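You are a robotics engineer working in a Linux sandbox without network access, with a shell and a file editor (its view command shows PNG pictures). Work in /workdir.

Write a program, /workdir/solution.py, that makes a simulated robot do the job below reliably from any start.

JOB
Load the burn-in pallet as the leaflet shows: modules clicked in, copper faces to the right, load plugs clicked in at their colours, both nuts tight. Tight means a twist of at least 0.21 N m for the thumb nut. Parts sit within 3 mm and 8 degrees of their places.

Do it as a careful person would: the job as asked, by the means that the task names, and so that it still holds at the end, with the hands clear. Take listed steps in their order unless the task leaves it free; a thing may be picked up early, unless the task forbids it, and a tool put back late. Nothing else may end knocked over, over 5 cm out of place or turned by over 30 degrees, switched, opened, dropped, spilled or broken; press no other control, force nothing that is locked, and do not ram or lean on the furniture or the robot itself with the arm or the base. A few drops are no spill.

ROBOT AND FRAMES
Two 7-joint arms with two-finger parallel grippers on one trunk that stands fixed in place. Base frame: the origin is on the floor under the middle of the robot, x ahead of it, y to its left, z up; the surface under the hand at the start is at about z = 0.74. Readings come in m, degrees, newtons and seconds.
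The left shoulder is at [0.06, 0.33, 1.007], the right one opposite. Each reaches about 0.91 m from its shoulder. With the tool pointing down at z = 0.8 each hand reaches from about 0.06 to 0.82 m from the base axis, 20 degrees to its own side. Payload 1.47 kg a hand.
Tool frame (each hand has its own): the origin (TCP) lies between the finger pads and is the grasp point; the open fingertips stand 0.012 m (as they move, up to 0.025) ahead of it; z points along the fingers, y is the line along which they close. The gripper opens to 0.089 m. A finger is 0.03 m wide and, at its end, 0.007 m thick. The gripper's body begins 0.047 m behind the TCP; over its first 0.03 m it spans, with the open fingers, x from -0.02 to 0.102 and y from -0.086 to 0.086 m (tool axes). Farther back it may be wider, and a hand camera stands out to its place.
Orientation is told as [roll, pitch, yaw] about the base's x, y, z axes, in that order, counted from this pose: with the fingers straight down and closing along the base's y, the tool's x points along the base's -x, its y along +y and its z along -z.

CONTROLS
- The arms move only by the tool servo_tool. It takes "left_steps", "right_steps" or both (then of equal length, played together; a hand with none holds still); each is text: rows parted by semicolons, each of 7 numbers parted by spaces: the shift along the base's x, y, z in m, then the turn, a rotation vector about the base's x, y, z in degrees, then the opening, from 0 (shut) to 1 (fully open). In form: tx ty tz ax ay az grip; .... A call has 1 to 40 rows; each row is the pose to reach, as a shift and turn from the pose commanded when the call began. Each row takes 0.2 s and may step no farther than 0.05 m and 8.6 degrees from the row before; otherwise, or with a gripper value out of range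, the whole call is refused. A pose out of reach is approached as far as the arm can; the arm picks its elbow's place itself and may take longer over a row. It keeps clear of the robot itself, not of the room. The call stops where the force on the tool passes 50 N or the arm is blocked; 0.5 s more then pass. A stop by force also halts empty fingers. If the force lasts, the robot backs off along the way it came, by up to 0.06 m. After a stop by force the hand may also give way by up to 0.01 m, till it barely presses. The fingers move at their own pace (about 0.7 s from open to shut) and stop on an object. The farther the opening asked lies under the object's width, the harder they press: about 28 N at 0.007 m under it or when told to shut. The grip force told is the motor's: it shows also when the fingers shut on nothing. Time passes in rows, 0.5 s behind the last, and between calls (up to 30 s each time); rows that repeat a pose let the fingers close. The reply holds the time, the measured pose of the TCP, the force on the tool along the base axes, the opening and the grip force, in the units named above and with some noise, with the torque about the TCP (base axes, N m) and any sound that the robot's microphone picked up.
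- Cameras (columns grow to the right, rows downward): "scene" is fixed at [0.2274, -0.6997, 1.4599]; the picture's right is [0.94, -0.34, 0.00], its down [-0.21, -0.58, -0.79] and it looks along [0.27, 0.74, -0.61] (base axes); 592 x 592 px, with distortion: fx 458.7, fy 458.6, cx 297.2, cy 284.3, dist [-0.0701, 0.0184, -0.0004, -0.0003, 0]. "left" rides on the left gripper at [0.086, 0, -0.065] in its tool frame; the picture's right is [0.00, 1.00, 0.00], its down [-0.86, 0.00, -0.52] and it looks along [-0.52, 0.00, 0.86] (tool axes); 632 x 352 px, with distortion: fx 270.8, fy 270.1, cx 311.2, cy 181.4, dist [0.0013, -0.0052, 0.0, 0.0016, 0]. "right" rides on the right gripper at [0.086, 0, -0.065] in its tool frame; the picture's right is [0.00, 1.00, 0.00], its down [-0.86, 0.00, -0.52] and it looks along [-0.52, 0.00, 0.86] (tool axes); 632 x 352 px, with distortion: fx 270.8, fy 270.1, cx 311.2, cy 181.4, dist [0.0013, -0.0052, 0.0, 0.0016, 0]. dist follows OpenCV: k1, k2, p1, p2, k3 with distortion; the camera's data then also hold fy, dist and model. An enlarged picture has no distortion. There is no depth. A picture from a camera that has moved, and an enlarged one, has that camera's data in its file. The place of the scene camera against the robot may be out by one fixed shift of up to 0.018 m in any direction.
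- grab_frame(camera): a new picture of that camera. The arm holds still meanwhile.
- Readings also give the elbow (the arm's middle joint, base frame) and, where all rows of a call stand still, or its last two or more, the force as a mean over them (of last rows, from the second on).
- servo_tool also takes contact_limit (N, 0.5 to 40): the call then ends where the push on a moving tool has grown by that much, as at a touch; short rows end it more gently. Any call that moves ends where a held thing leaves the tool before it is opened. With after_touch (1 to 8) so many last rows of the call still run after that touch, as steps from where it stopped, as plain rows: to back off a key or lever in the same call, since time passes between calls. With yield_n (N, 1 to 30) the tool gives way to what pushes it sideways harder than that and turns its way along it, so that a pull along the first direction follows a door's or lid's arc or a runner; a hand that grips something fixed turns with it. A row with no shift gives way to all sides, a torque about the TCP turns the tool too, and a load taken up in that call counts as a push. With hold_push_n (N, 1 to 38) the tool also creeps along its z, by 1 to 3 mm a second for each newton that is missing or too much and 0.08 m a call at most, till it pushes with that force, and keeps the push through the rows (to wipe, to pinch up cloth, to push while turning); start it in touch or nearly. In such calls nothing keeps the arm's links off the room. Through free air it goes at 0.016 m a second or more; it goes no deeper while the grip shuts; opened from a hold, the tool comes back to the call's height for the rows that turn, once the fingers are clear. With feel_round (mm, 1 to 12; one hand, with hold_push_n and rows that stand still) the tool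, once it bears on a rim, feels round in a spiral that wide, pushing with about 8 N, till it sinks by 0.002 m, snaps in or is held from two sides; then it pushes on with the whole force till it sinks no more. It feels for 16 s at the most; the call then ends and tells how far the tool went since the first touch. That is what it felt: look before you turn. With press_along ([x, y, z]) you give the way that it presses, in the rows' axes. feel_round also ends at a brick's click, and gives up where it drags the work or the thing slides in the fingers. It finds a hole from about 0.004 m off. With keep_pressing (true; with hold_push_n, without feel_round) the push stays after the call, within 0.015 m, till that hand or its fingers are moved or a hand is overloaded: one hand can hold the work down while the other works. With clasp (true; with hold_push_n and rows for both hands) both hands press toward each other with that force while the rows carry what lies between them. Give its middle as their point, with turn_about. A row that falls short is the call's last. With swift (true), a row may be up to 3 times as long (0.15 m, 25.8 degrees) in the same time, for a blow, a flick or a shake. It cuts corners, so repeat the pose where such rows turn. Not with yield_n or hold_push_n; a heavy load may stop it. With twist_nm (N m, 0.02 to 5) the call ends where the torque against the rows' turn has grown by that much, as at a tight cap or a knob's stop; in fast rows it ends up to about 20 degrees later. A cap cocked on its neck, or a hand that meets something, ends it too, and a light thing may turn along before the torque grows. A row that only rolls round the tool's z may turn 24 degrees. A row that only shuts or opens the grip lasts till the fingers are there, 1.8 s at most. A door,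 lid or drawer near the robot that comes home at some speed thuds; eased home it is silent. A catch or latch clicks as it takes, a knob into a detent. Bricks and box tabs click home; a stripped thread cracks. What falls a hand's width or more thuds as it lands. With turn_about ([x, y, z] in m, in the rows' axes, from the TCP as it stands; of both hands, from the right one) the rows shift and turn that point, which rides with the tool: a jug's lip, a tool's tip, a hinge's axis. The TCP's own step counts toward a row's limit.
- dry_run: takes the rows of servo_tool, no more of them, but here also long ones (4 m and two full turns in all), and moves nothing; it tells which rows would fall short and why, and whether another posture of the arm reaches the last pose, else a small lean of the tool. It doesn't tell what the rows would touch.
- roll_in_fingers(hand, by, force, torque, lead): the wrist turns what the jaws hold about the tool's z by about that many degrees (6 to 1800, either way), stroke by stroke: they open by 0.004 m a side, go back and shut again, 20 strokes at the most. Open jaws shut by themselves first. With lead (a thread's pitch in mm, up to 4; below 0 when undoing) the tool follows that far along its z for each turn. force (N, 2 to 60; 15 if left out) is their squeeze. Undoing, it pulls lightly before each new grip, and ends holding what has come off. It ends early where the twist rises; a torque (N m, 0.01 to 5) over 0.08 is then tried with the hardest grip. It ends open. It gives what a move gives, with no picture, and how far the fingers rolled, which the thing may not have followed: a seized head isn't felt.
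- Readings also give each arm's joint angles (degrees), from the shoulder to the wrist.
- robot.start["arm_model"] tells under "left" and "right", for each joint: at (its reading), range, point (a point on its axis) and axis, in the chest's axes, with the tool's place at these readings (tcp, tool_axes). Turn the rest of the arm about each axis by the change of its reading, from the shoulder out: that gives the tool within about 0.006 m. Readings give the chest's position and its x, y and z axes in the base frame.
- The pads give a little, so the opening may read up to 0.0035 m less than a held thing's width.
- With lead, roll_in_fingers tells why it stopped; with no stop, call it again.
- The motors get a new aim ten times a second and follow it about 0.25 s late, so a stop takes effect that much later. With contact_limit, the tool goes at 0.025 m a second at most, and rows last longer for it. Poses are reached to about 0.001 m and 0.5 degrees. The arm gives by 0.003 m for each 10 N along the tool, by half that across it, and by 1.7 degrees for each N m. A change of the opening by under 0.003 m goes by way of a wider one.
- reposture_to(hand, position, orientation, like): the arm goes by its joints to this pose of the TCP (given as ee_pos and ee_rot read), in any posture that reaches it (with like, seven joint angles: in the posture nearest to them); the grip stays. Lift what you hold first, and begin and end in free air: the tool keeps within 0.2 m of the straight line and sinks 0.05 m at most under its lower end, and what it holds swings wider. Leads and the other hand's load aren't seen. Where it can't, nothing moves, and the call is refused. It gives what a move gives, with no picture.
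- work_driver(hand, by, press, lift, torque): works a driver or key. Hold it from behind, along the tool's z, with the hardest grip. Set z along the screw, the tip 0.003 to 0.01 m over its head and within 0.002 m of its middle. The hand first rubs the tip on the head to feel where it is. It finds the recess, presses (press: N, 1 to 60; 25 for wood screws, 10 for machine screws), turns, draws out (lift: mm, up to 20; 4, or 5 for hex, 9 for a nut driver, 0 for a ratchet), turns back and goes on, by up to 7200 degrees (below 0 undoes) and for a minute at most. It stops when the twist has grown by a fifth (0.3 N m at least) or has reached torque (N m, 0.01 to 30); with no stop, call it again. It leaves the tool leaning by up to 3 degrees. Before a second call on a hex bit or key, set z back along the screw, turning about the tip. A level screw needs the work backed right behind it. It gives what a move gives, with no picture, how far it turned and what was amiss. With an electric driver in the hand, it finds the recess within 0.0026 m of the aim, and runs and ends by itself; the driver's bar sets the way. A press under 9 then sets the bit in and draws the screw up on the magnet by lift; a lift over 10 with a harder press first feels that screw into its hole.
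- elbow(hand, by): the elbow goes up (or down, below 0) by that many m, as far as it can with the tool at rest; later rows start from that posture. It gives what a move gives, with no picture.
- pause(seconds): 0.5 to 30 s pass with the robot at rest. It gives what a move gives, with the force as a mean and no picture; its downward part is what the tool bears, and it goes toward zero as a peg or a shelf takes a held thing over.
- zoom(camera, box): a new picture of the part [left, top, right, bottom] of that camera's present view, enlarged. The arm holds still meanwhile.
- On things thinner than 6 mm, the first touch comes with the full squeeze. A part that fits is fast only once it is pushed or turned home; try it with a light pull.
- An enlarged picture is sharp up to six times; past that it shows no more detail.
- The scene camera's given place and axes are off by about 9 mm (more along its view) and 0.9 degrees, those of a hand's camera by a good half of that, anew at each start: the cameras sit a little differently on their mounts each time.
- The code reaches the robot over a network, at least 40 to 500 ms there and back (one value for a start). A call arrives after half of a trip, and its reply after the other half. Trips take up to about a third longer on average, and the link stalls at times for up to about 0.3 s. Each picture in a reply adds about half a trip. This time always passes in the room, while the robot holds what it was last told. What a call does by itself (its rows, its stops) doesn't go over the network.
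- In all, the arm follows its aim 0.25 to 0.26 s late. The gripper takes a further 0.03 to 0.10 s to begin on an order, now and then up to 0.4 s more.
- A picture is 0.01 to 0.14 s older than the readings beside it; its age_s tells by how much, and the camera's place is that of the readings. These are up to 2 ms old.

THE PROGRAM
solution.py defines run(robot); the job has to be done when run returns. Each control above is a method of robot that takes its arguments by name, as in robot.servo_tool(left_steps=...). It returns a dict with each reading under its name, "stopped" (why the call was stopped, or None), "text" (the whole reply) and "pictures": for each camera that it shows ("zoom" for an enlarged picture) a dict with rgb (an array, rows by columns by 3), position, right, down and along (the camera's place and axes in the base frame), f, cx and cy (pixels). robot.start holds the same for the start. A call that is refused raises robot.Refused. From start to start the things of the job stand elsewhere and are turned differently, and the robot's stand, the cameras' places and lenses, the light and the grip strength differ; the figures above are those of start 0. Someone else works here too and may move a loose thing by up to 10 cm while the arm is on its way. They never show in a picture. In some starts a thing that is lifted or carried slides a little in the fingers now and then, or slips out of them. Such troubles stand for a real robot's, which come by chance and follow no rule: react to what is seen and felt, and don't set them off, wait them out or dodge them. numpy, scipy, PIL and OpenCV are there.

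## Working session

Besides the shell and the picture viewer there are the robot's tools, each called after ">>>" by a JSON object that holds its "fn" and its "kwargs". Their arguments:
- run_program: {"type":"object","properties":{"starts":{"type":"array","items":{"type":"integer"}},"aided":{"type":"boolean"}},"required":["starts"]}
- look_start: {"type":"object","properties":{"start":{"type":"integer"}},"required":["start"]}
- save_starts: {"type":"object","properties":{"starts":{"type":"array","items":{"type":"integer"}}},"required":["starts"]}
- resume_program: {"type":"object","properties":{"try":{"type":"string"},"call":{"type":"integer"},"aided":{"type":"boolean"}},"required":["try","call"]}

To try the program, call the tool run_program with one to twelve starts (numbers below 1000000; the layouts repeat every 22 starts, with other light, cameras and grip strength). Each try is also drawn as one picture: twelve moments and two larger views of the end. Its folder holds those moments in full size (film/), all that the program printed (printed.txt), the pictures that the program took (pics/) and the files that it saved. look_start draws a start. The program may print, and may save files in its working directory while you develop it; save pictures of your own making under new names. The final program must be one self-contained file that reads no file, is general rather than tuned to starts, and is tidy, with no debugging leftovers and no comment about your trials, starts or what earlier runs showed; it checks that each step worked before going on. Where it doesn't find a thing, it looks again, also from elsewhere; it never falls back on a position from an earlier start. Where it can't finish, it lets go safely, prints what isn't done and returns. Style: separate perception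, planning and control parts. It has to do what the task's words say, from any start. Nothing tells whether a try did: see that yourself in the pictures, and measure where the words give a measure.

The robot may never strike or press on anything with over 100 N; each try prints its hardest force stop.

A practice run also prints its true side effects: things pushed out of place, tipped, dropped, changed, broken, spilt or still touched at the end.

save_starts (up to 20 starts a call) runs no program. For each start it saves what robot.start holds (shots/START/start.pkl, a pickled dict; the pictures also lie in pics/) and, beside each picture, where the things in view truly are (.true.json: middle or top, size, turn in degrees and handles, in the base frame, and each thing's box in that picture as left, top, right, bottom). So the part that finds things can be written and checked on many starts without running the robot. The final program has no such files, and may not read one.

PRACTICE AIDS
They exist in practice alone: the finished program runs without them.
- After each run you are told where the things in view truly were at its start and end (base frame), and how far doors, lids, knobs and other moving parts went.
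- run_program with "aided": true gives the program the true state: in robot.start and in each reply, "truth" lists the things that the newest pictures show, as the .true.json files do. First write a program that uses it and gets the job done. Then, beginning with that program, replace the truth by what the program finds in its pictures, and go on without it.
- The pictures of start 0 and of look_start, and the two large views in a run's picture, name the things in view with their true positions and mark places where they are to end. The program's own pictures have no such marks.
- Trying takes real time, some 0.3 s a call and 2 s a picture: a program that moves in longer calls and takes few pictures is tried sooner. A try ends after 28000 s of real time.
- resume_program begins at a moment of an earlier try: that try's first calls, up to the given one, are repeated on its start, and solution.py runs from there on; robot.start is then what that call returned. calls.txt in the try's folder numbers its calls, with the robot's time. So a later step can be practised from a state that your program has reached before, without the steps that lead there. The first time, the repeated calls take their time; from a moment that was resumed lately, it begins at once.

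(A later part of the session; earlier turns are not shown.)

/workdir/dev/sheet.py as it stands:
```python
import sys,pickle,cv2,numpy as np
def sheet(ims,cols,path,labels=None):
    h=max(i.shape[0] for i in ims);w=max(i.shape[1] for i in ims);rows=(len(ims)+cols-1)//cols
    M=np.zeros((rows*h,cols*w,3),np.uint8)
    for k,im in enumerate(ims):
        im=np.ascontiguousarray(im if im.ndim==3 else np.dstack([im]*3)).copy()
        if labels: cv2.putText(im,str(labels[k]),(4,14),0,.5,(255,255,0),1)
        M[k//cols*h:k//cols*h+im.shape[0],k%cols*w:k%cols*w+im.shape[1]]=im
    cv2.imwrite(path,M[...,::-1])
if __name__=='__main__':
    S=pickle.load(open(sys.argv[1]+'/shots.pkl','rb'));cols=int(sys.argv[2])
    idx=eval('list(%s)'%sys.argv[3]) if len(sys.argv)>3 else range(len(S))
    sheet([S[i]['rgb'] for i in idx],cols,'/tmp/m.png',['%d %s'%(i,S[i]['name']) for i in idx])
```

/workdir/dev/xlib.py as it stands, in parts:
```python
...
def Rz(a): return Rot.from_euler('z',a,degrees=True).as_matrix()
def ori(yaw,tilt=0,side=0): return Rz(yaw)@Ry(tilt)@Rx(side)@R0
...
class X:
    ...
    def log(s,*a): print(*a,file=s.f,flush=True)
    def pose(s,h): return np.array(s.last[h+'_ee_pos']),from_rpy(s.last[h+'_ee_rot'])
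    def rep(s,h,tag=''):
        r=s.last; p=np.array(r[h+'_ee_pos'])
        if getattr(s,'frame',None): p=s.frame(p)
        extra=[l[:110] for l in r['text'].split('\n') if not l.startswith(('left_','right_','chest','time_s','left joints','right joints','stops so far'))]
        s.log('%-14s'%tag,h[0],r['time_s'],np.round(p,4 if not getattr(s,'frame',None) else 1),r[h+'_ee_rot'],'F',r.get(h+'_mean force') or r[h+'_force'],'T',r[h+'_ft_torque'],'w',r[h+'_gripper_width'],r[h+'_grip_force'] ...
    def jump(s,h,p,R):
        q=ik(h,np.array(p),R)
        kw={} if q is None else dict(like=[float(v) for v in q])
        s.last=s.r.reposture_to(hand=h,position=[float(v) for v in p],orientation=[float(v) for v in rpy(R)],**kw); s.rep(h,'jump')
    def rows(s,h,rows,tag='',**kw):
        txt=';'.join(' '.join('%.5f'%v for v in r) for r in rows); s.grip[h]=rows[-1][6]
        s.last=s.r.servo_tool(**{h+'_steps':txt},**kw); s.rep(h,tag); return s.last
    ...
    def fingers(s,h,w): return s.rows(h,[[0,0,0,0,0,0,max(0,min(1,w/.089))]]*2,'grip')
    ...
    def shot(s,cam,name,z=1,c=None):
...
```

```bash
cd /workdir; cut -c1-420 runs/008_start22/log.txt | sed -e "s/\['stopped in row.*/[STOP/" | grep -v '^rel\|^grip' ; python3 dev/sheet.py runs/008_start22 3 "(0,2,3,4,6,7,8,9,10,11,12,14)"
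```

```text
1797882617.856205
jump           r 3.2 [ 574.8 -197.2  259.9] [-0.2, 0.2, 179.8] F [0.3, 0.6, 0.4] T [0.01, 0.02, 0.0] w 0.0887 0.0 
jump           l 6.6 [-235.7   42.7  179.4] [0.3, 0.0, 175.0] F [0.3, -0.2, 0.1] T [-0.03, 0.03, 0.02] w 0.0886 0.2 
move           l 9.8 [-235.    44.2   42.5] [0.0, 0.0, 174.9] F [0.2, 1.0, -0.2] T [0.03, 0.03, -0.02] w 0.0453 0.0 
move           l 15.1 [  1.1  25.  174.6] [0.0, -0.1, 179.3] F [-0.6, 0.4, -0.6] T [0.02, 0.02, 0.01] w 0.0203 28.5 
move           l 16.6 [ 2.4 25.8 80.8] [-0.1, -0.1, 179.3] F [-0.3, 0.4, -0.4] T [0.03, 0.0, 0.02] w 0.0203 27.6 
feel           l 22.9 [-0.1 26.2 61. ] [0.2, -0.1, 178.8] F [-1.36, 0.44, 6.53] T [-0.02, -0.26, 0.09] w 0.0203 27.5 ['the left tool went since the first touch: [-0.0001, 0.0025, -0.0159]', 'heard: snap', 'stopped in row 3 (left hand): it sank and bears again, or is held from two sides; the commanded pose is now th']
    ['the left tool went since the first touch: [-0.0001, 0.0025, -0.0159]', 'heard: snap', 'stopped in row 3 (left hand): it sank and bears again, or is held from two sides; the commanded pose is now the measured one'] ['stopped', 'text', 'time_s', "left joints allow a turn about the tool's z of", 'the left tool went since the first touch', 'heard', 'stopped in row 3 (left hand)', 'truth', 'pictures']
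push 30        l 25.6 [ 0.1 28.5 56.6] [0.2, 0.3, 178.8] F [-11.26, 4.61, 23.49] T [0.16, 0.3, -0.02] w 0.0203 27.5 
push 38        l 28.3 [ 0.4 31.8 43.2] [0.1, 0.8, 178.9] F [-9.7, 4.8, 31.14] T [0.3, 0.4, 0.04] w 0.0203 28.2 
ease           l 31.8 [-0.3 25.8 38.2] [0.1, -0.2, 178.9] F [-0.1, -0.2, -0.1] T [-0.03, 0.01, 0.0] w 0.0399 0.1 
jump           l 35.4 [-334.3   48.9  180.1] [0.0, 0.1, 169.2] F [0.0, 0.2, 0.6] T [0.0, -0.03, 0.01] w 0.0399 0.1 
move           l 38.5 [-332.2   48.4   42.4] [0.0, 0.0, 169.1] F [0.0, 0.2, 0.4] T [-0.01, 0.0, 0.01] w 0.0451 0.0 
move           l 43.9 [-52.1  27.9 174.5] [0.2, 0.1, 178.9] F [0.5, -0.2, -1.6] T [0.02, -0.02, 0.01] w 0.0199 27.6 
move           l 45.4 [-51.9  21.4  82.1] [-0.2, 0.0, 179.4] F [0.0, 0.7, -0.9] T [0.0, 0.0, -0.03] w 0.0199 27.6 
yield          l 48.3 [-51.5  25.   67.7] [0.0, -1.7, 179.3] F [3.0, -0.5, 8.9] T [0.01, 0.05, -0.01] w 0.0199 27.1 
yield          l 50.0 [-51.7  23.8  67.4] [0.0, -1.7, 179.4] F [6.4, -0.2, 12.6] T [-0.02, -0.05, -0.02] w 0.0199 28.0 
push 25        l 52.6 [-51.6  24.   67.4] [-0.1, -1.7, 179.4] F [-0.09, 0.82, 23.2] T [0.02, 0.1, 0.0] w 0.0199 28.0 
push 38        l 55.3 [-52.   25.   44.1] [0.0, -1.2, 179.5] F [-1.0, 1.14, 28.18] T [0.05, -0.04, 0.03] w 0.0199 28.2 
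ease           l 58.5 [-53.7  14.5  41.3] [-0.2, -2.9, 179.5] F [0.5, -0.2, 1.3] T [0.01, -0.05, 0.0] w 0.0397 0.1 
move           l 62.9 [-388.1   -4.   190.7] [0.0, 0.0, -160.5] F [0.0, -0.3, -1.0] T [0.0, 0.01, -0.03] w 0.0448 0.1 
move           l 64.4 [-385.4   -5.8   66.9] [-0.1, 0.0, -160.0] F [0.2, 1.0, -0.1] T [-0.01, 0.0, -0.01] w 0.0448 0.0 
move           l 69.7 [-150.6   26.   200.8] [0.0, -0.2, 179.4] F [0.5, 0.4, -0.3] T [-0.01, 0.01, -0.01] w 0.0218 27.7 
move           l 70.7 [-150.1   24.9  178. ] [0.0, -0.2, 178.9] F [-0.3, -0.2, -0.3] T [0.03, -0.02, -0.02] w 0.0218 28.1 
feel           l 80.9 [-150.2   25.3   98.5] [0.0, -0.2, 178.9] F [0.07, -0.09, -0.17] T [-0.01, 0.01, 0.0] w 0.0218 28.1 ['the left tool went since the first touch: [-0.0006, 0.0, -0.0556]']
    ['the left tool went since the first touch: [-0.0006, 0.0, -0.0556]'] ['stopped', 'text', 'time_s', "left joints allow a turn about the tool's z of", 'the left tool went since the first touch', 'truth', 'pictures']
sleeve down    l 82.9 [-150.5   25.1   80.6] [0.0, -0.2, 178.9] F [-0.6, 0.1, 0.9] T [-0.02, -0.04, 0.03] w 0.0218 28.0 [STOP
move           l 88.4 [   7.5 -181.   187.3] [-0.1, 0.2, 149.8] F [0.5, 0.4, -0.2] T [-0.03, -0.03, 0.02] w 0.0701 0.0 
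move           l 89.9 [  10.7 -181.5   63.8] [0.0, -0.1, 149.9] F [-0.7, -0.6, 0.4] T [0.02, -0.02, 0.01] w 0.0697 0.1 
move           l 95.9 [ -0.7  25.6 198.1] [0.1, -0.2, 89.5] F [0.1, -0.8, -0.3] T [-0.01, -0.01, -0.04] w 0.0407 27.2 
move           l 97.3 [  1.2  26.  129.6] [-0.1, 0.1, 89.5] F [-0.2, -0.3, -1.0] T [-0.01, 0.01, 0.02] w 0.0407 27.5 
move           l 98.7 [  1.6  24.7 127.6] [-0.1, 0.2, 89.0] F [-0.6, 0.4, 0.0] T [-0.02, 0.03, -0.01] w 0.0407 27.2 
sink 1.5 0 0   l 101.2 [ 0.5 24.3 89.9] [0.0, -0.3, 89.0] F [0.8, 1.7, 0.4] T [0.14, 0.06, -0.07] w 0.0407 27.6 [STOP
move           l 103.4 [  5.4  25.5 128.3] [0.1, 0.4, 89.2] F [0.3, -0.6, 0.4] T [0.04, -0.02, 0.02] w 0.0407 27.7 
sink 3 0 0     l 104.6 [  5.2  25.4 124.3] [0.1, 0.4, 89.2] F [-0.1, 0.4, -0.2] T [0.04, 0.02, 0.02] w 0.0407 27.9 [STOP
move           l 106.8 [ -1.7  25.8 130. ] [0.2, 0.0, 89.6] F [-0.1, -1.0, -0.9] T [0.06, -0.01, -0.03] w 0.0407 27.4 
sink -1.5 0 0  l 109.5 [-1.3 25.4 90. ] [0.0, 0.5, 89.5] F [1.8, -1.2, 0.5] T [-0.16, -0.01, -0.02] w 0.0407 28.0 [STOP
move           l 111.7 [ -4.6  25.5 129.1] [0.1, -0.3, 89.3] F [-0.4, 0.3, 0.3] T [0.02, 0.03, 0.01] w 0.0407 27.8 
sink -3 0 0    l 114.3 [-1.7 25.6 90.2] [0.1, 0.3, 89.1] F [0.9, -2.6, -1.6] T [-0.13, -0.02, 0.0] w 0.0407 27.9 [STOP
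move           l 116.5 [ -2.6  30.2 132.8] [-0.8, -0.1, 93.3] F [0.9, 0.3, 1.8] T [-0.04, 0.04, 0.01] w 0.041 27.7 
sink 0 0 4     l 117.8 [ -1.1  26.6 123. ] [-0.1, -0.2, 93.2] F [-0.3, -0.8, 0.6] T [-0.01, -0.02, -0.04] w 0.041 27.7 [STOP
move           l 120.0 [ -0.   24.8 128.2] [-0.2, -0.2, 89.6] F [0.6, 0.2, -0.5] T [-0.01, -0.01, 0.03] w 0.041 27.5 
sink 0 0 0     l 122.6 [ 0.2 25.5 90.6] [-0.2, -0.3, 89.6] F [-0.1, 1.0, 0.5] T [0.0, -0.02, 0.01] w 0.041 27.5 [STOP
sink final     l 125.5 [ 0.1 24.9 90.3] [-0.2, -0.3, 89.6] F [-0.4, 0.3, -0.3] T [0.04, -0.01, 0.06] w 0.041 27.4 [STOP
feel           l 142.8 [-1.  26.4 89.6] [-0.1, 0.3, 88.2] F [-0.03, 0.59, 7.11] T [-0.09, 0.14, 0.09] w 0.0409 27.6 ['the left tool went since the first touch: [0.0013, 0.0012, -0.0005]']
    ['the left tool went since the first touch: [0.0013, 0.0012, -0.0005]'] ['stopped', 'text', 'time_s', "left joints allow a turn about the tool's z of", 'the left tool went since the first touch', 'truth', 'pictures']
move           l 149.3 [-324.6 -158.3  258.8] [-0.1, 0.1, 170.3] F [-0.2, -0.3, 0.0] T [0.02, 0.02, -0.01] w 0.0603 0.0 
top end [ 0.9917 -0.1288  0.    ]
tool z [-0.0605 -0.4656 -0.8829] tool x [ 0.1137  0.8756 -0.4695]
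jump           r 151.7 [420.3 -23.1 130.5] [-0.1, -27.8, -97.3] F [-0.2, -0.2, -0.7] T [0.01, 0.03, 0.03] w 0.0887 0.0 
move           r 154.5 [424.1 -22.2  51.1] [-0.1, -28.4, -97.4] F [-0.3, 0.3, -0.5] T [0.01, -0.02, 0.01] w 0.05 0.2 
move           r 156.2 [418.9 -25.3  29.3] [0.1, -27.7, -97.5] F [0.2, 0.8, -0.7] T [0.02, 0.03, 0.0] w 0.05 0.0 
grasp (array([-0.0134, -0.0236,  0.0166]), array([[-0.8862,  0.0009,  0.4633],
       [ 0.4633, -0.0015,  0.8862],
       [ 0.0015,  1.    ,  0.0009]]))
jump           r 162.3 [-65.2 -81.3 165.6] [90.0, 0.2, -118.3] F [-0.2, -0.7, 0.6] T [0.01, 0.05, 0.02] w 0.0319 28.1 
move           r 163.8 [-70.7 -78.4  73.9] [83.2, 0.5, -117.4] F [3.5, -2.7, 26.6] T [1.87, 4.0, 0.01] w 0.0319 27.5 
feel           r 180.1 [-83.8 -76.4 101.6] [92.6, 0.2, -116.2] F [-0.19, -0.32, 9.89] T [1.13, 3.33, 1.25] w 0.0319 27.7 ['right hand out of reach, approached as far as the arm can: row 3 (row 3: the arm is stretched; short by 0.0 m ', 'the right tool went since the first touch: [0.002, 0.0129, 0.0279]']
    ['right hand out of reach, approached as far as the arm can: row 3 (row 3: the arm is stretched; short by 0.0 m and 0.0 degrees)', 'the right tool went since the first touch: [0.002, 0.0129, 0.0279]'] ['stopped', 'text', 'time_s', 'right hand out of reach, approached as far as the arm can', "right joints allow a turn about the tool's z of", 'the right tool went since the first touch', 'truth', 'pictures']
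push 25        r 183.1 [-85.2 -74.9  98.3] [91.6, 0.5, -116.3] F [-2.3, -6.28, 23.52] T [1.49, 4.21, 1.39] w 0.0319 27.1 
1797882848.3821566
```

View /tmp/m.png

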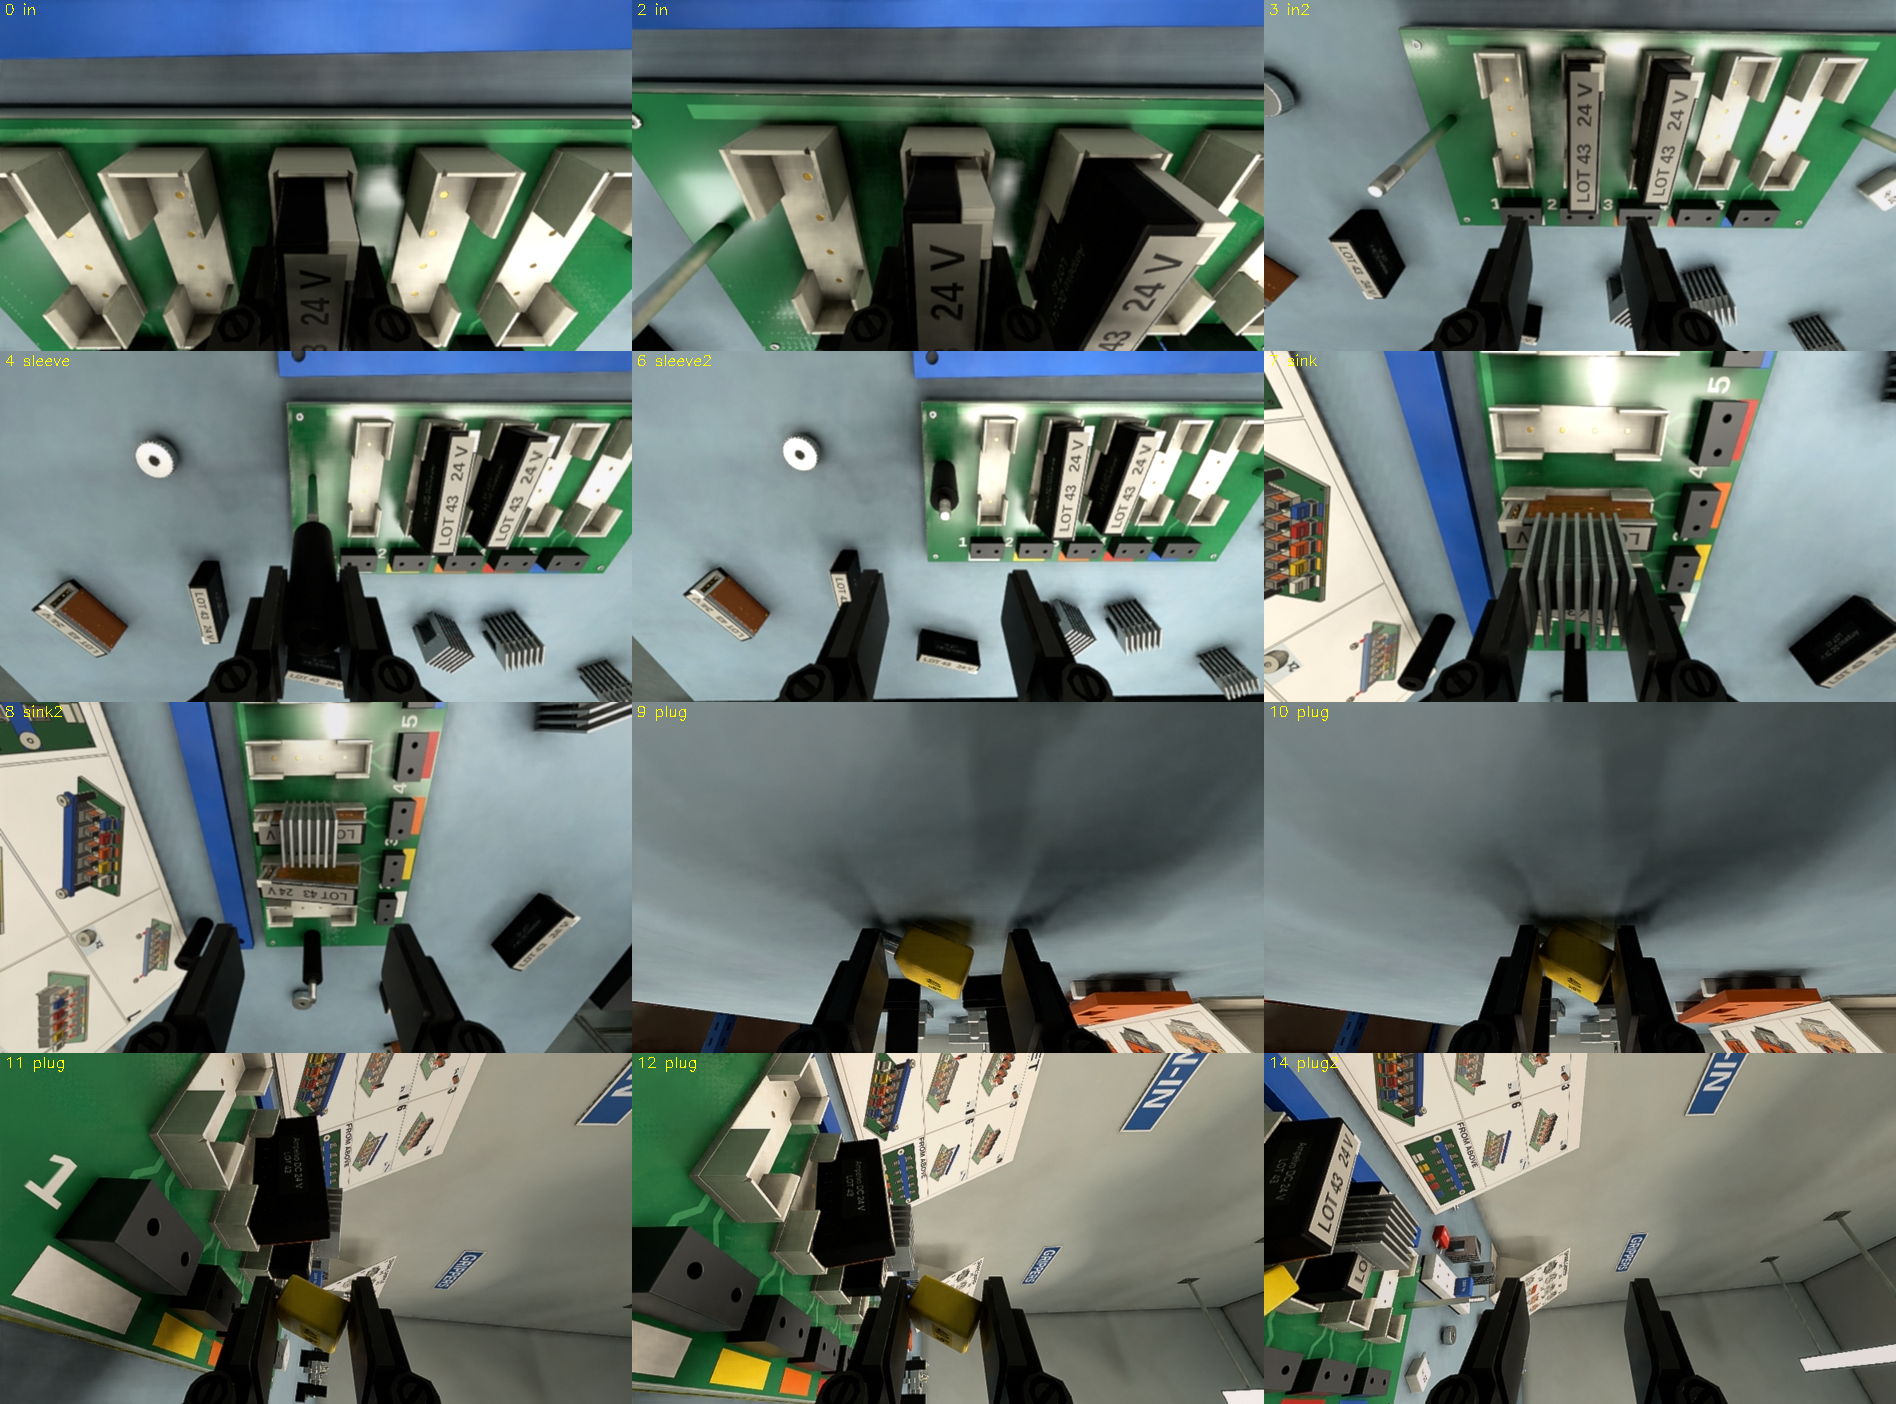

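```bash
cd /workdir; cat > solution.py <<'E'
import sys; sys.path.insert(0,'/workdir/dev')
from xlib import *
def run(robot):
    x=X(robot); x.log(time.time())
    x.jump('right',[.4,-.45,1.0],ori(180,0))
    h='left'; C=[np.array([.62,.13,.98]),ori(179,0)]
    x.jump(h,*C); x.rep=lambda *a:None
    def show(tag):
        p,R=x.pose(h); x.log('%-34s'%tag,np.round((p-C[0])*1e3,1),np.round(Rot.from_matrix(R@C[1].T).as_rotvec(degrees=True),1),x.last[h+'_joint angles'])
    def rel(d,rv=(0,0,0),step=.045,hold=1,**kw):
        d=np.array(d)*1e-3
        x.rel(h,d,rv,step=step,hold=hold,**kw); C[0]=C[0]+d; C[1]=Rot.from_rotvec(rv,degrees=True).as_matrix()@C[1]; show('%s %s s%g h%d %s'%((d*1e3).round(1).tolist(),'' if not any(rv) else rv,step*1e3,hold,'C' if kw else ''))
    def still(n): x.rows(h,[[0,0,0,0,0,0,1]]*n); show('still %d'%n)
    show('jump'); still(3)
    for k in range(2):
        rel([0,0,-90]); still(3); rel([0,0,90]); x.last=robot.pause(seconds=1); show('pause')
    rel([0,0,-90],hold=5); rel([0,0,90],hold=5); rel([0,0,-90],hold=0); rel([0,0,90],hold=0)
    rel([0,0,-90],step=.01); rel([0,0,90],step=.01); rel([0,0,-90],step=.004); 
    for k in range(6): rel([.4,0,0])
    for k in range(6): rel([0,-.4,0])
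    for k in range(5): rel([0,0,0],(0,0,.2))
    for d in ([0,0,5],[0,0,-5],[0,0,5],[0,0,-5],[3,0,0],[-3,0,0],[0,3,0],[0,-3,0]): rel(d)
    for k in range(2):
        rel([0,0,20],step=.005,contact_limit=5); rel([0,0,-20],step=.005,contact_limit=5)
    rel([0,0,20],step=.002); rel([0,0,-20],step=.002); rel([0,0,20],step=.001); rel([0,0,-20],step=.001)
    rel([0,250,50],(0,0,40)); rel([0,0,-50]); rel([0,0,50]); rel([0,-250,0],(0,0,-40)); rel([0,0,-50]); rel([0,0,-10],step=.005)
    rel([-200,0,0],(0,0,90)); rel([0,0,-10],step=.005); rel([0,0,10],step=.005); rel([200,0,0],(0,0,-90)); rel([0,0,-10],step=.005)
    x.log(time.time())
E
```

```text
(no output)
```

>>> {"fn": "run_program", "kwargs": {"starts": [22]}}

```text
start 22: the program ran to its end; ended at 109 s after 62 calls; force stops 0; side effects: none; picture: runs/009_start22/film.png
truly, at the start (base frame, m): burn-in pallet middle [0.604, 0.122, 0.793], turned -91.0 degrees; locking bar middle [0.723, 0.13, 0.746], turned -90.0 degrees; heat sink middle [0.424, 0.116, 0.767], turned -30.0 degrees; heat sink middle [0.424, 0.03, 0.767], turned -160.0 degrees; heat sink middle [0.317, -0.151, 0.767], turned 35.0 degrees; heat sink middle [0.789, -0.317, 0.767], turned 173.0 degrees; heat sink middle [0.776, -0.17, 0.767], turned -174.0 degrees; long sleeve middle [0.604, 0.51, 0.773], turned -125.0 degrees; long sleeve middle [0.767, 0.259, 0.773], turned 113.0 degrees; power module middle [0.368, 0.27, 0.761], turned 160.0 degrees; power module middle [0.489, 0.388, 0.761], turned 87.0 degrees; power module middle [0.466, 0.542, 0.761], turned -68.0 degrees; power module middle [0.65, 0.357, 0.761], turned -95.0 degrees; power module middle [0.657, 0.455, 0.761], turned -101.0 degrees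; white load plug middle [0.566, -0.109, 0.748], turned -125.0 degrees; yellow load plug middle [0.563, -0.308, 0.748], turned 82.0 degrees
truly, at the end (base frame, m): burn-in pallet middle [0.604, 0.122, 0.793], turned -91.0 degrees; locking bar middle [0.723, 0.13, 0.746], turned -90.0 degrees; heat sink middle [0.424, 0.116, 0.767], turned -30.0 degrees; heat sink middle [0.424, 0.03, 0.767], turned -160.0 degrees; heat sink middle [0.317, -0.151, 0.767], turned 35.0 degrees; heat sink middle [0.789, -0.317, 0.767], turned 173.0 degrees; heat sink middle [0.776, -0.17, 0.767], turned -174.0 degrees; long sleeve middle [0.604, 0.51, 0.773], turned -125.0 degrees; long sleeve middle [0.767, 0.259, 0.773], turned 113.0 degrees; power module middle [0.368, 0.27, 0.761], turned 160.0 degrees; power module middle [0.489, 0.388, 0.761], turned 87.0 degrees; power module middle [0.466, 0.542, 0.761], turned -68.0 degrees; power module middle [0.65, 0.357, 0.761], turned -95.0 degrees; power module middle [0.657, 0.455, 0.761], turned -101.0 degrees; white load plug middle [0.566, -0.109, 0.748], turned -125.0 degrees; yellow load plug middle [0.563, -0.308, 0.748], turned 82.0 degrees
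```

```bash
cd /workdir; cat runs/009_start22/log.txt | cut -c1-150
```

```text
1797882962.3048024
jump           r 3.2 [ 0.3998 -0.4498  1.0002] [0.1, 0.2, 179.7] F [0.2, 0.6, 0.4] T [0.01, 0.01, 0.0] w 0.0887 0.0 
jump           l 7.1 [0.6203 0.13   0.9796] [-0.3, 0.0, 179.0] F [0.3, -0.2, 0.0] T [-0.03, 0.03, 0.02] w 0.0886 0.2 
jump                               [ 0.3  0.  -0.4] [ 0.3 -0.  -0. ] [22.9, 24.5, -4.1, 82.4, 1.5, 73.2, 17.7]
still 3                            [ 0.2 -0.2  0.1] [ 0.3 -0.  -0.1] [22.9, 24.4, -4.1, 82.5, 1.5, 73.2, 17.7]
[0.0, 0.0, -90.0]  s45 h1          [ 0.9  0.3 -1. ] [ 0.   0.2 -0.1] [22.5, 28.3, -3.6, 91.8, 2.1, 60.1, 17.2]
still 3                            [ 0.9  0.3 -0.9] [ 0.   0.1 -0.1] [22.5, 28.2, -3.6, 91.9, 2.1, 60.0, 17.2]
[0.0, 0.0, 90.0]  s45 h1           [ 1.4  0.8 -0.3] [-0.1  0.  -0.1] [22.2, 24.6, -3.6, 82.3, 1.6, 73.2, 17.5]
pause                              [ 1.3  0.8 -0.9] [ 0.   0.1 -0.1] [22.2, 24.6, -3.6, 82.3, 1.6, 73.2, 17.5]
[0.0, 0.0, -90.0]  s45 h1          [1.2 1.3 0.2] [ 0.   0.2 -0.1] [22.1, 28.1, -3.2, 91.8, 1.8, 60.3, 17.3]
still 3                            [1.3 1.3 0.6] [ 0.   0.1 -0.1] [22.1, 28.1, -3.2, 91.8, 1.8, 60.3, 17.3]
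[0.0, 0.0, 90.0]  s45 h1           [0.6 0.9 1.6] [-0.1  0.1 -0.1] [21.9, 24.4, -3.1, 82.2, 1.4, 73.5, 17.6]
pause                              [0.5 0.9 1.2] [ 0.   0.1 -0.1] [21.9, 24.5, -3.1, 82.2, 1.4, 73.5, 17.6]
[0.0, 0.0, -90.0]  s45 h5          [-0.7 -1.3  0.5] [ 0.   0.1 -0.1] [21.9, 27.9, -2.7, 92.0, 1.5, 60.1, 17.7]
[0.0, 0.0, 90.0]  s45 h5           [-1.4  0.   0.9] [ 0.   0.1 -0.1] [21.7, 24.1, -2.6, 82.7, 1.2, 73.2, 17.9]
[0.0, 0.0, -90.0]  s45 h0          [-1.6  0.2 -0.3] [ 0.   0.2 -0.1] [21.5, 27.7, -2.3, 92.4, 1.3, 60.0, 17.8]
[0.0, 0.0, 90.0]  s45 h0           [-0.5 -1.4  1.4] [-0.1  0.  -0. ] [21.4, 24.3, -2.1, 82.4, 1.0, 73.3, 18.1]
[0.0, 0.0, -90.0]  s10 h1          [-0.8  0.8  0. ] [ 0.   0.1 -0.1] [21.1, 27.8, -1.9, 92.3, 1.1, 60.0, 17.8]
[0.0, 0.0, 90.0]  s10 h1           [-0.8  0.5  0.2] [ 0.   0.1 -0.1] [21.0, 24.2, -1.8, 82.8, 0.8, 73.1, 18.1]
[0.0, 0.0, -90.0]  s4 h1           [0.3 0.2 0.7] [ 0.   0.1 -0.1] [20.8, 28.0, -1.5, 91.9, 0.9, 60.2, 18.0]
[0.4, 0.0, 0.0]  s45 h1            [0.  0.2 0.8] [ 0.   0.1 -0.1] [20.8, 28.0, -1.5, 91.9, 0.9, 60.2, 18.0]
[0.4, 0.0, 0.0]  s45 h1            [0.5 0.7 0.9] [ 0.   0.1 -0.1] [20.8, 28.1, -1.5, 91.7, 0.9, 60.3, 17.9]
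[0.4, 0.0, 0.0]  s45 h1            [0.1 0.7 1. ] [ 0.   0.1 -0.1] [20.8, 28.1, -1.5, 91.7, 0.9, 60.3, 17.9]
[0.4, 0.0, 0.0]  s45 h1            [0.4 0.3 0.7] [ 0.   0.1 -0.1] [20.8, 28.3, -1.5, 91.5, 0.9, 60.4, 17.9]
[0.4, 0.0, 0.0]  s45 h1            [-0.1  0.3  0.5] [ 0.   0.1 -0.1] [20.8, 28.3, -1.5, 91.5, 0.9, 60.4, 17.9]
[0.4, 0.0, 0.0]  s45 h1            [ 0.  -0.8 -0.5] [ 0.   0.1 -0.1] [20.8, 28.5, -1.5, 91.3, 0.9, 60.3, 18.0]
[0.0, -0.4, 0.0]  s45 h1           [ 0.3 -0.2  0.9] [ 0.   0.1 -0.1] [20.8, 28.4, -1.5, 91.2, 0.9, 60.4, 18.0]
[0.0, -0.4, 0.0]  s45 h1           [0.2 0.2 0.6] [ 0.   0.1 -0.1] [20.8, 28.4, -1.5, 91.2, 0.9, 60.4, 18.0]
[0.0, -0.4, 0.0]  s45 h1           [ 0.5 -0.3  0.5] [ 0.   0.1 -0.1] [20.9, 28.6, -1.5, 91.0, 0.9, 60.5, 18.1]
[0.0, -0.4, 0.0]  s45 h1           [0.5 0.2 0.6] [ 0.   0.1 -0.1] [20.9, 28.6, -1.5, 91.0, 0.9, 60.5, 18.1]
[0.0, -0.4, 0.0]  s45 h1           [0.5 0.6 0.5] [ 0.   0.1 -0.1] [20.9, 28.6, -1.5, 91.0, 0.9, 60.5, 18.1]
[0.0, -0.4, 0.0]  s45 h1           [ 0.  -0.7 -0.5] [ 0.   0.1 -0.1] [21.0, 28.6, -1.5, 91.1, 0.9, 60.4, 18.2]
[0.0, 0.0, 0.0] (0, 0, 0.2) s45 h1  [ 0.1 -0.6 -0.3] [ 0.   0.1 -0.3] [21.0, 28.6, -1.5, 91.1, 0.9, 60.4, 18.2]
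[0.0, 0.0, 0.0] (0, 0, 0.2) s45 h1  [ 0.1 -0.4  0.7] [0.  0.1 0. ] [21.1, 28.6, -1.5, 91.0, 0.9, 60.5, 18.7]
[0.0, 0.0, 0.0] (0, 0, 0.2) s45 h1  [ 0.1 -0.3  0.5] [ 0.   0.1 -0.2] [21.0, 28.6, -1.5, 91.0, 0.9, 60.5, 18.7]
[0.0, 0.0, 0.0] (0, 0, 0.2) s45 h1  [ 0.1 -0.3  0.6] [0.  0.1 0.1] [21.1, 28.6, -1.6, 91.0, 1.0, 60.5, 19.1]
[0.0, 0.0, 0.0] (0, 0, 0.2) s45 h1  [ 0.1 -0.3  0.6] [ 0.   0.1 -0.1] [21.1, 28.6, -1.6, 91.0, 1.0, 60.5, 19.1]
[0.0, 0.0, 5.0]  s45 h1            [ 0.7 -0.5  0.4] [ 0.   0.1 -0.1] [21.1, 28.4, -1.6, 90.5, 1.0, 61.2, 19.2]
[0.0, 0.0, -5.0]  s45 h1           [0.5 0.2 0.7] [ 0.   0.2 -0. ] [21.0, 28.6, -1.6, 90.9, 1.0, 60.6, 19.1]
[0.0, 0.0, 5.0]  s45 h1            [0.3 0.1 0.2] [-0.1  0.1 -0.1] [21.0, 28.3, -1.6, 90.7, 1.0, 61.1, 19.1]
[0.0, 0.0, -5.0]  s45 h1           [-0.8  0.1 -0.5] [ 0.   0.2 -0.1] [21.1, 28.5, -1.6, 91.3, 1.0, 60.4, 19.1]
[3.0, 0.0, 0.0]  s45 h1            [ 0.2 -0.4  0.3] [ 0.   0.1 -0. ] [21.0, 29.2, -1.6, 90.2, 1.0, 60.8, 19.1]
[-3.0, 0.0, 0.0]  s45 h1           [-0.5 -0.7 -0.8] [ 0.   0.1 -0.1] [21.1, 28.6, -1.6, 91.2, 1.0, 60.3, 19.2]
[0.0, 3.0, 0.0]  s45 h1            [ 0.  -1.1 -0.7] [ 0.   0.1 -0. ] [20.9, 28.5, -1.6, 91.4, 1.0, 60.3, 18.9]
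[0.0, -3.0, 0.0]  s45 h1           [ 0.1 -0.4 -0.8] [ 0.   0.1 -0.1] [21.1, 28.7, -1.6, 91.1, 1.0, 60.3, 19.2]
[0.0, 0.0, 20.0]  s5 h1 C          [-0.2  0.3  0.6] [ 0.   0.1 -0.1] [21.0, 27.4, -1.6, 89.5, 0.9, 63.2, 19.1]
[0.0, 0.0, -20.0]  s5 h1 C         [-1.  -0.2  0. ] [ 0.   0.2 -0.1] [21.0, 28.4, -1.5, 91.3, 0.9, 60.4, 19.2]
[0.0, 0.0, 20.0]  s5 h1 C          [-0.7 -0.4  0.7] [ 0.   0.1 -0.1] [21.0, 27.3, -1.5, 89.6, 0.8, 63.2, 19.3]
[0.0, 0.0, -20.0]  s5 h1 C         [-0.6  0.2  0. ] [ 0.   0.1 -0.1] [20.9, 28.5, -1.4, 91.3, 0.9, 60.3, 19.2]
[0.0, 0.0, 20.0]  s2 h1            [-0.4 -0.2  0.1] [ 0.   0.1 -0.1] [20.9, 27.4, -1.4, 89.5, 0.8, 63.2, 19.2]
[0.0, 0.0, -20.0]  s2 h1           [-0.6  0.8  0.4] [ 0.   0.1 -0.1] [20.8, 28.5, -1.4, 91.2, 0.8, 60.4, 19.1]
[0.0, 0.0, 20.0]  s1 h1            [-0.4 -0.1  0.3] [ 0.   0.1 -0.1] [20.9, 27.4, -1.3, 89.5, 0.8, 63.2, 19.3]
[0.0, 0.0, -20.0]  s1 h1           [-0.4  0.4  0.3] [ 0.   0.1 -0.1] [20.8, 28.5, -1.3, 91.2, 0.8, 60.4, 19.2]
[0.0, 250.0, 50.0] (0, 0, 40) s45 h1  [-0.1 -1.7 -1. ] [-0.1 -0.2  0.1] [7.1, 19.6, -13.8, 96.9, 5.2, 63.9, 31.9]
[0.0, 0.0, -50.0]  s45 h1          [-0.4 -1.1 -1.5] [-0.1 -0.2  0.1] [6.8, 22.5, -13.3, 101.4, 6.2, 56.6, 31.2]
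[0.0, 0.0, 50.0]  s45 h1           [ 1.4 -1.1 -0.2] [-0.1 -0.2  0.1] [6.9, 19.8, -13.6, 96.5, 5.2, 64.1, 31.9]
[0.0, -250.0, 0.0] (0, 0, -40) s45 h1  [ 1.3 -0.2 -1.5] [ 0.2 -0.2  0.1] [20.1, 26.3, -0.3, 86.5, -0.1, 67.1, 19.9]
[0.0, 0.0, -50.0]  s45 h1          [-0.6  0.5 -0.7] [ 0.2 -0.1  0.1] [20.0, 28.3, -0.2, 91.6, -0.1, 60.0, 20.0]
[0.0, 0.0, -10.0]  s5 h1           [-0.1  0.4 -0.7] [ 0.2 -0.1  0.1] [21.7, 29.1, -2.3, 92.2, 1.0, 58.7, 19.3]
[-200.0, 0.0, 0.0] (0, 0, 90) s45 h1  [0.  0.6 0.7] [-0.2  0.1 -0.1] [35.6, -3.5, -6.5, 136.2, -0.3, 47.3, 119.2]
[0.0, 0.0, -10.0]  s5 h1           [-0.1  0.2 -0.4] [-0.2  0.1 -0.1] [35.5, -2.3, -6.4, 136.9, -0.1, 45.4, 119.0]
[0.0, 0.0, 10.0]  s5 h1            [0.9 0.3 0.4] [-0.2  0.1 -0.1] [35.4, -3.4, -6.4, 136.0, -0.2, 47.3, 119.1]
[200.0, 0.0, 0.0] (0, 0, -90) s45 h1  [ 0.4 -1.1 -0.5] [-0.2 -0.   0.1] [20.6, 29.2, -1.0, 91.9, 0.8, 58.8, 19.4]
[0.0, 0.0, -10.0]  s5 h1           [ 0.2 -0.8 -0.8] [-0.2 -0.   0.1] [20.6, 29.9, -1.0, 92.7, 0.8, 57.4, 19.4]
1797883063.3528657
```

```bash
cd /workdir; python3 - <<'E'
s=open('dev/xlib.py').read()
s+='''
class Y(X):
    """Tracks the commanded pose."""
    def __init__(s,robot):
        super().__init__(robot); s.C={h:list(s.pose(h)) for h in ('left','right')}
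    def jump(s,h,p,R): super().jump(h,p,R); s.C[h]=[np.array(p,float),R]
    def rows(s,h,rows,tag='',**kw):
        r=super().rows(h,rows,tag,**kw)
        if r['stopped'] or 'hold_push_n' in kw or 'out of reach' in r['text']: s.C[h]=list(s.pose(h))
        else: s.C[h]=[s.C[h][0]+rows[-1][:3],Rot.from_rotvec(rows[-1][3:6],degrees=True).as_matrix()@s.C[h][1]]
        return r
    def move(s,h,p=None,R=None,grip=None,step=.045,hold=0,tag='move',**kw):
        p0,Ra=s.C[h]; p=p0 if p is None else np.array(p); R=Ra if R is None else R
        return s.rel(h,p-p0,Rot.from_matrix(R@Ra.T).as_rotvec(degrees=True),grip,step,hold,tag,**kw)
    def full(s): s.log('    ',[l for l in s.last['text'].split('\\n') if not l.startswith(('left_','right_','chest','time_s','left joints','right joints','stops so far'))])
    def down(s,h,dz,lim,tag,step=.005): s.rel(h,[0,0,-dz],step=step,hold=0,contact_limit=lim,tag=tag)
    def feel(s,h,N,w,n=3,**kw): s.rows(h,[[0,0,0,0,0,0,0]]*n,'feel',hold_push_n=N,feel_round=w,**kw)
    def push(s,h,N,n=10,**kw): s.rows(h,[[0,0,0,0,0,0,0]]*n,'push %d'%N,hold_push_n=N,**kw)
'''
open('dev/xlib.py','w').write(s)
E
cat > solution.py <<'E'
import sys; sys.path.insert(0,'/workdir/dev')
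from xlib import *
PY=-90.7; PP=np.array([.604,.1222,.74])
def pal(x,y,z): return PP+Rz(PY)@np.array([x,y,z])*1e-3
def run(robot):
    x=Y(robot); x.log(time.time())
    x.frame=lambda p:Rz(-PY)@(p-PP)*1e3
    x.jump('left',[.4,.45,1.0],ori(180,0))
    h='right'
    for Q,a,sock,t in ((np.array([.5699,-.3092,.74]),-7.4,-52,28),):
        up=Rz(a)@[1,0,0]; R=ori(a+180,-t)
        tip=Q+up*.003+[0,0,.002+.0155*np.sin(np.radians(t))]; tcp=tip-R[:,2]*.0245
        x.jump(h,tcp+[0,0,.1],R); x.fingers(h,.05); x.move(h,tcp+[0,0,.02],R); x.move(h,tcp,R,contact_limit=5); x.shot(h,'plug',1.01); x.fingers(h,0); x.shot(h,'plug',1.01)
        p,Rm=x.pose(h); Rp=np.c_[np.cross([0,0,-1],up),[0,0,-1],up]; G=(Rp.T@(p-(Q-up*.014+[0,0,.008])),Rp.T@Rm); x.log('grasp',G[0])
        x.rel(h,[0,0,.12]); Rs=Rz(PY)
        if (Rs@G[1])[:,2]@Rs[:,1]<0: Rs=Rz(PY+180)
        R=Rs@G[1]; T=pal(sock,-58,30)+Rs@G[0]; x.log('seat',x.frame(T))
        x.jump(h,T+[0,0,.12],R); x.move(h,T+[0,0,.019],R); x.shot(h,'plug',1.01)
        x.down(h,.022,3,'touch'); x.shot(h,'plug',1.01)
        x.feel(h,12,3,press_along=[0,0,-1]); x.full(); x.shot(h,'plug',1.01)
        x.fingers(h,.042); x.rel(h,[0,0,.1]); x.shot(h,'plug2',1.01)
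    x.jump(h,[.4,-.45,1.0],ori(180,0))
    h='left'
    for (sx,sy),px,ya,t in (((.604,.51),-150,200,0),((.767,.259),150,175,8)):
        R=ori(ya,t); off=-R[:,2]*.025
        x.move(h,[sx,sy,.95],R,grip=.5); x.move(h,np.array([sx,sy,.74+.041])+off,R); x.fingers(h,0)
        x.rel(h,[0,0,.14]); R=ori(165,t); off=-R[:,2]*.025; x.move(h,pal(px,25,41+135)+off,R); x.move(h,pal(px,25,41+111)+off,R)
        x.down(h,.1,3,'touch')
        if x.frame(x.pose(h)[0])[2]>150: x.feel(h,8,4,press_along=[0,0,-1]); x.full(); x.down(h,.1,4,'sleeve down')
        x.fingers(h,.05); x.rel(h,[0,0,.12]); x.shot(h,'sleeve2',1.01)
    # bar
    R=ori(90.3,0); B=np.array([.723,.13,.74+.002+.025])
    x.move(h,B+[0,0,.18],R,grip=.5); x.move(h,B,R); x.fingers(h,0); x.rel(h,[0,0,.13]); x.shot(h,'bar',1.01)
    R=ori(PY+180,0); x.move(h,pal(0,25,27+115),R); x.move(h,pal(0,25,27+111),R); x.shot(h,'bar',1.01)
    x.down(h,.04,3,'touch'); x.shot(h,'bar',1.01)
    if x.frame(x.pose(h)[0])[2]>120: x.feel(h,8,4); x.full(); x.down(h,.03,4,'bar down')
    x.fingers(h,.05); x.rel(h,[0,0,.1]); x.shot(h,'bar2',1.01)
    x.move(h,[.45,.45,1.0],ori(170,0))
    # nut
    h='right'; N=np.array([.6248,-.1899,.74+.005+.025]); R=ori(200,0)
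    x.move(h,N+[0,0,.15],R,grip=.55); x.move(h,N,R); x.fingers(h,0); x.rel(h,[0,0,.13]); x.shot(h,'nut',1.01)
    x.move(h,pal(150,25,30+125),R); x.move(h,pal(150,25,30+111),R); x.shot(h,'nut',1.01)
    x.down(h,.02,3,'touch'); x.feel(h,6,3); x.full(); x.shot(h,'nut',1.01)
    for k in range(4):
        x.last=robot.roll_in_fingers(hand=h,by=1800 if k else 360,force=15,torque=.3,lead=1.25); x.rep(h,'roll'); x.full(); x.shot(h,'nut',1.01)
    x.log(time.time())
E
```

```text
(no output)
```

>>> {"fn": "run_program", "kwargs": {"starts": [22], "aided": true}}

```text
start 22: the program ran to its end; ended at 321 s after 79 calls; force stops 0; side effects: none; picture: runs/010_start22/film.png
truly, at the start (base frame, m): burn-in pallet middle [0.604, 0.122, 0.793], turned -91.0 degrees; locking bar middle [0.723, 0.13, 0.746], turned -90.0 degrees; heat sink middle [0.424, 0.116, 0.767], turned -30.0 degrees; heat sink middle [0.424, 0.03, 0.767], turned -160.0 degrees; heat sink middle [0.317, -0.151, 0.767], turned 35.0 degrees; heat sink middle [0.789, -0.317, 0.767], turned 173.0 degrees; heat sink middle [0.776, -0.17, 0.767], turned -174.0 degrees; long sleeve middle [0.604, 0.51, 0.773], turned -125.0 degrees; long sleeve middle [0.767, 0.259, 0.773], turned 113.0 degrees; power module middle [0.368, 0.27, 0.761], turned 160.0 degrees; power module middle [0.489, 0.388, 0.761], turned 87.0 degrees; power module middle [0.466, 0.542, 0.761], turned -68.0 degrees; power module middle [0.65, 0.357, 0.761], turned -95.0 degrees; power module middle [0.657, 0.455, 0.761], turned -101.0 degrees; white load plug middle [0.566, -0.109, 0.748], turned -125.0 degrees; yellow load plug middle [0.563, -0.308, 0.748], turned 82.0 degrees
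truly, at the end (base frame, m): burn-in pallet middle [0.603, 0.121, 0.793], turned -90.0 degrees; locking bar middle [0.628, 0.121, 0.826], turned -90.0 degrees; heat sink middle [0.424, 0.116, 0.767], turned -30.0 degrees; heat sink middle [0.424, 0.03, 0.767], turned -160.0 degrees; heat sink middle [0.317, -0.151, 0.767], turned 35.0 degrees; heat sink middle [0.789, -0.317, 0.767], turned 173.0 degrees; heat sink middle [0.776, -0.17, 0.767], turned -174.0 degrees; long sleeve middle [0.628, 0.271, 0.787], turned -158.0 degrees; long sleeve middle [0.627, -0.028, 0.787], turned 102.0 degrees; power module middle [0.368, 0.27, 0.761], turned 160.0 degrees; power module middle [0.489, 0.388, 0.761], turned 87.0 degrees; power module middle [0.466, 0.542, 0.761], turned -68.0 degrees; power module middle [0.65, 0.357, 0.761], turned -95.0 degrees; power module middle [0.657, 0.455, 0.761], turned -101.0 degrees; white load plug middle [0.566, -0.109, 0.748], turned -125.0 degrees; yellow load plug middle [0.545, 0.173, 0.777], turned 90.0 degrees
```

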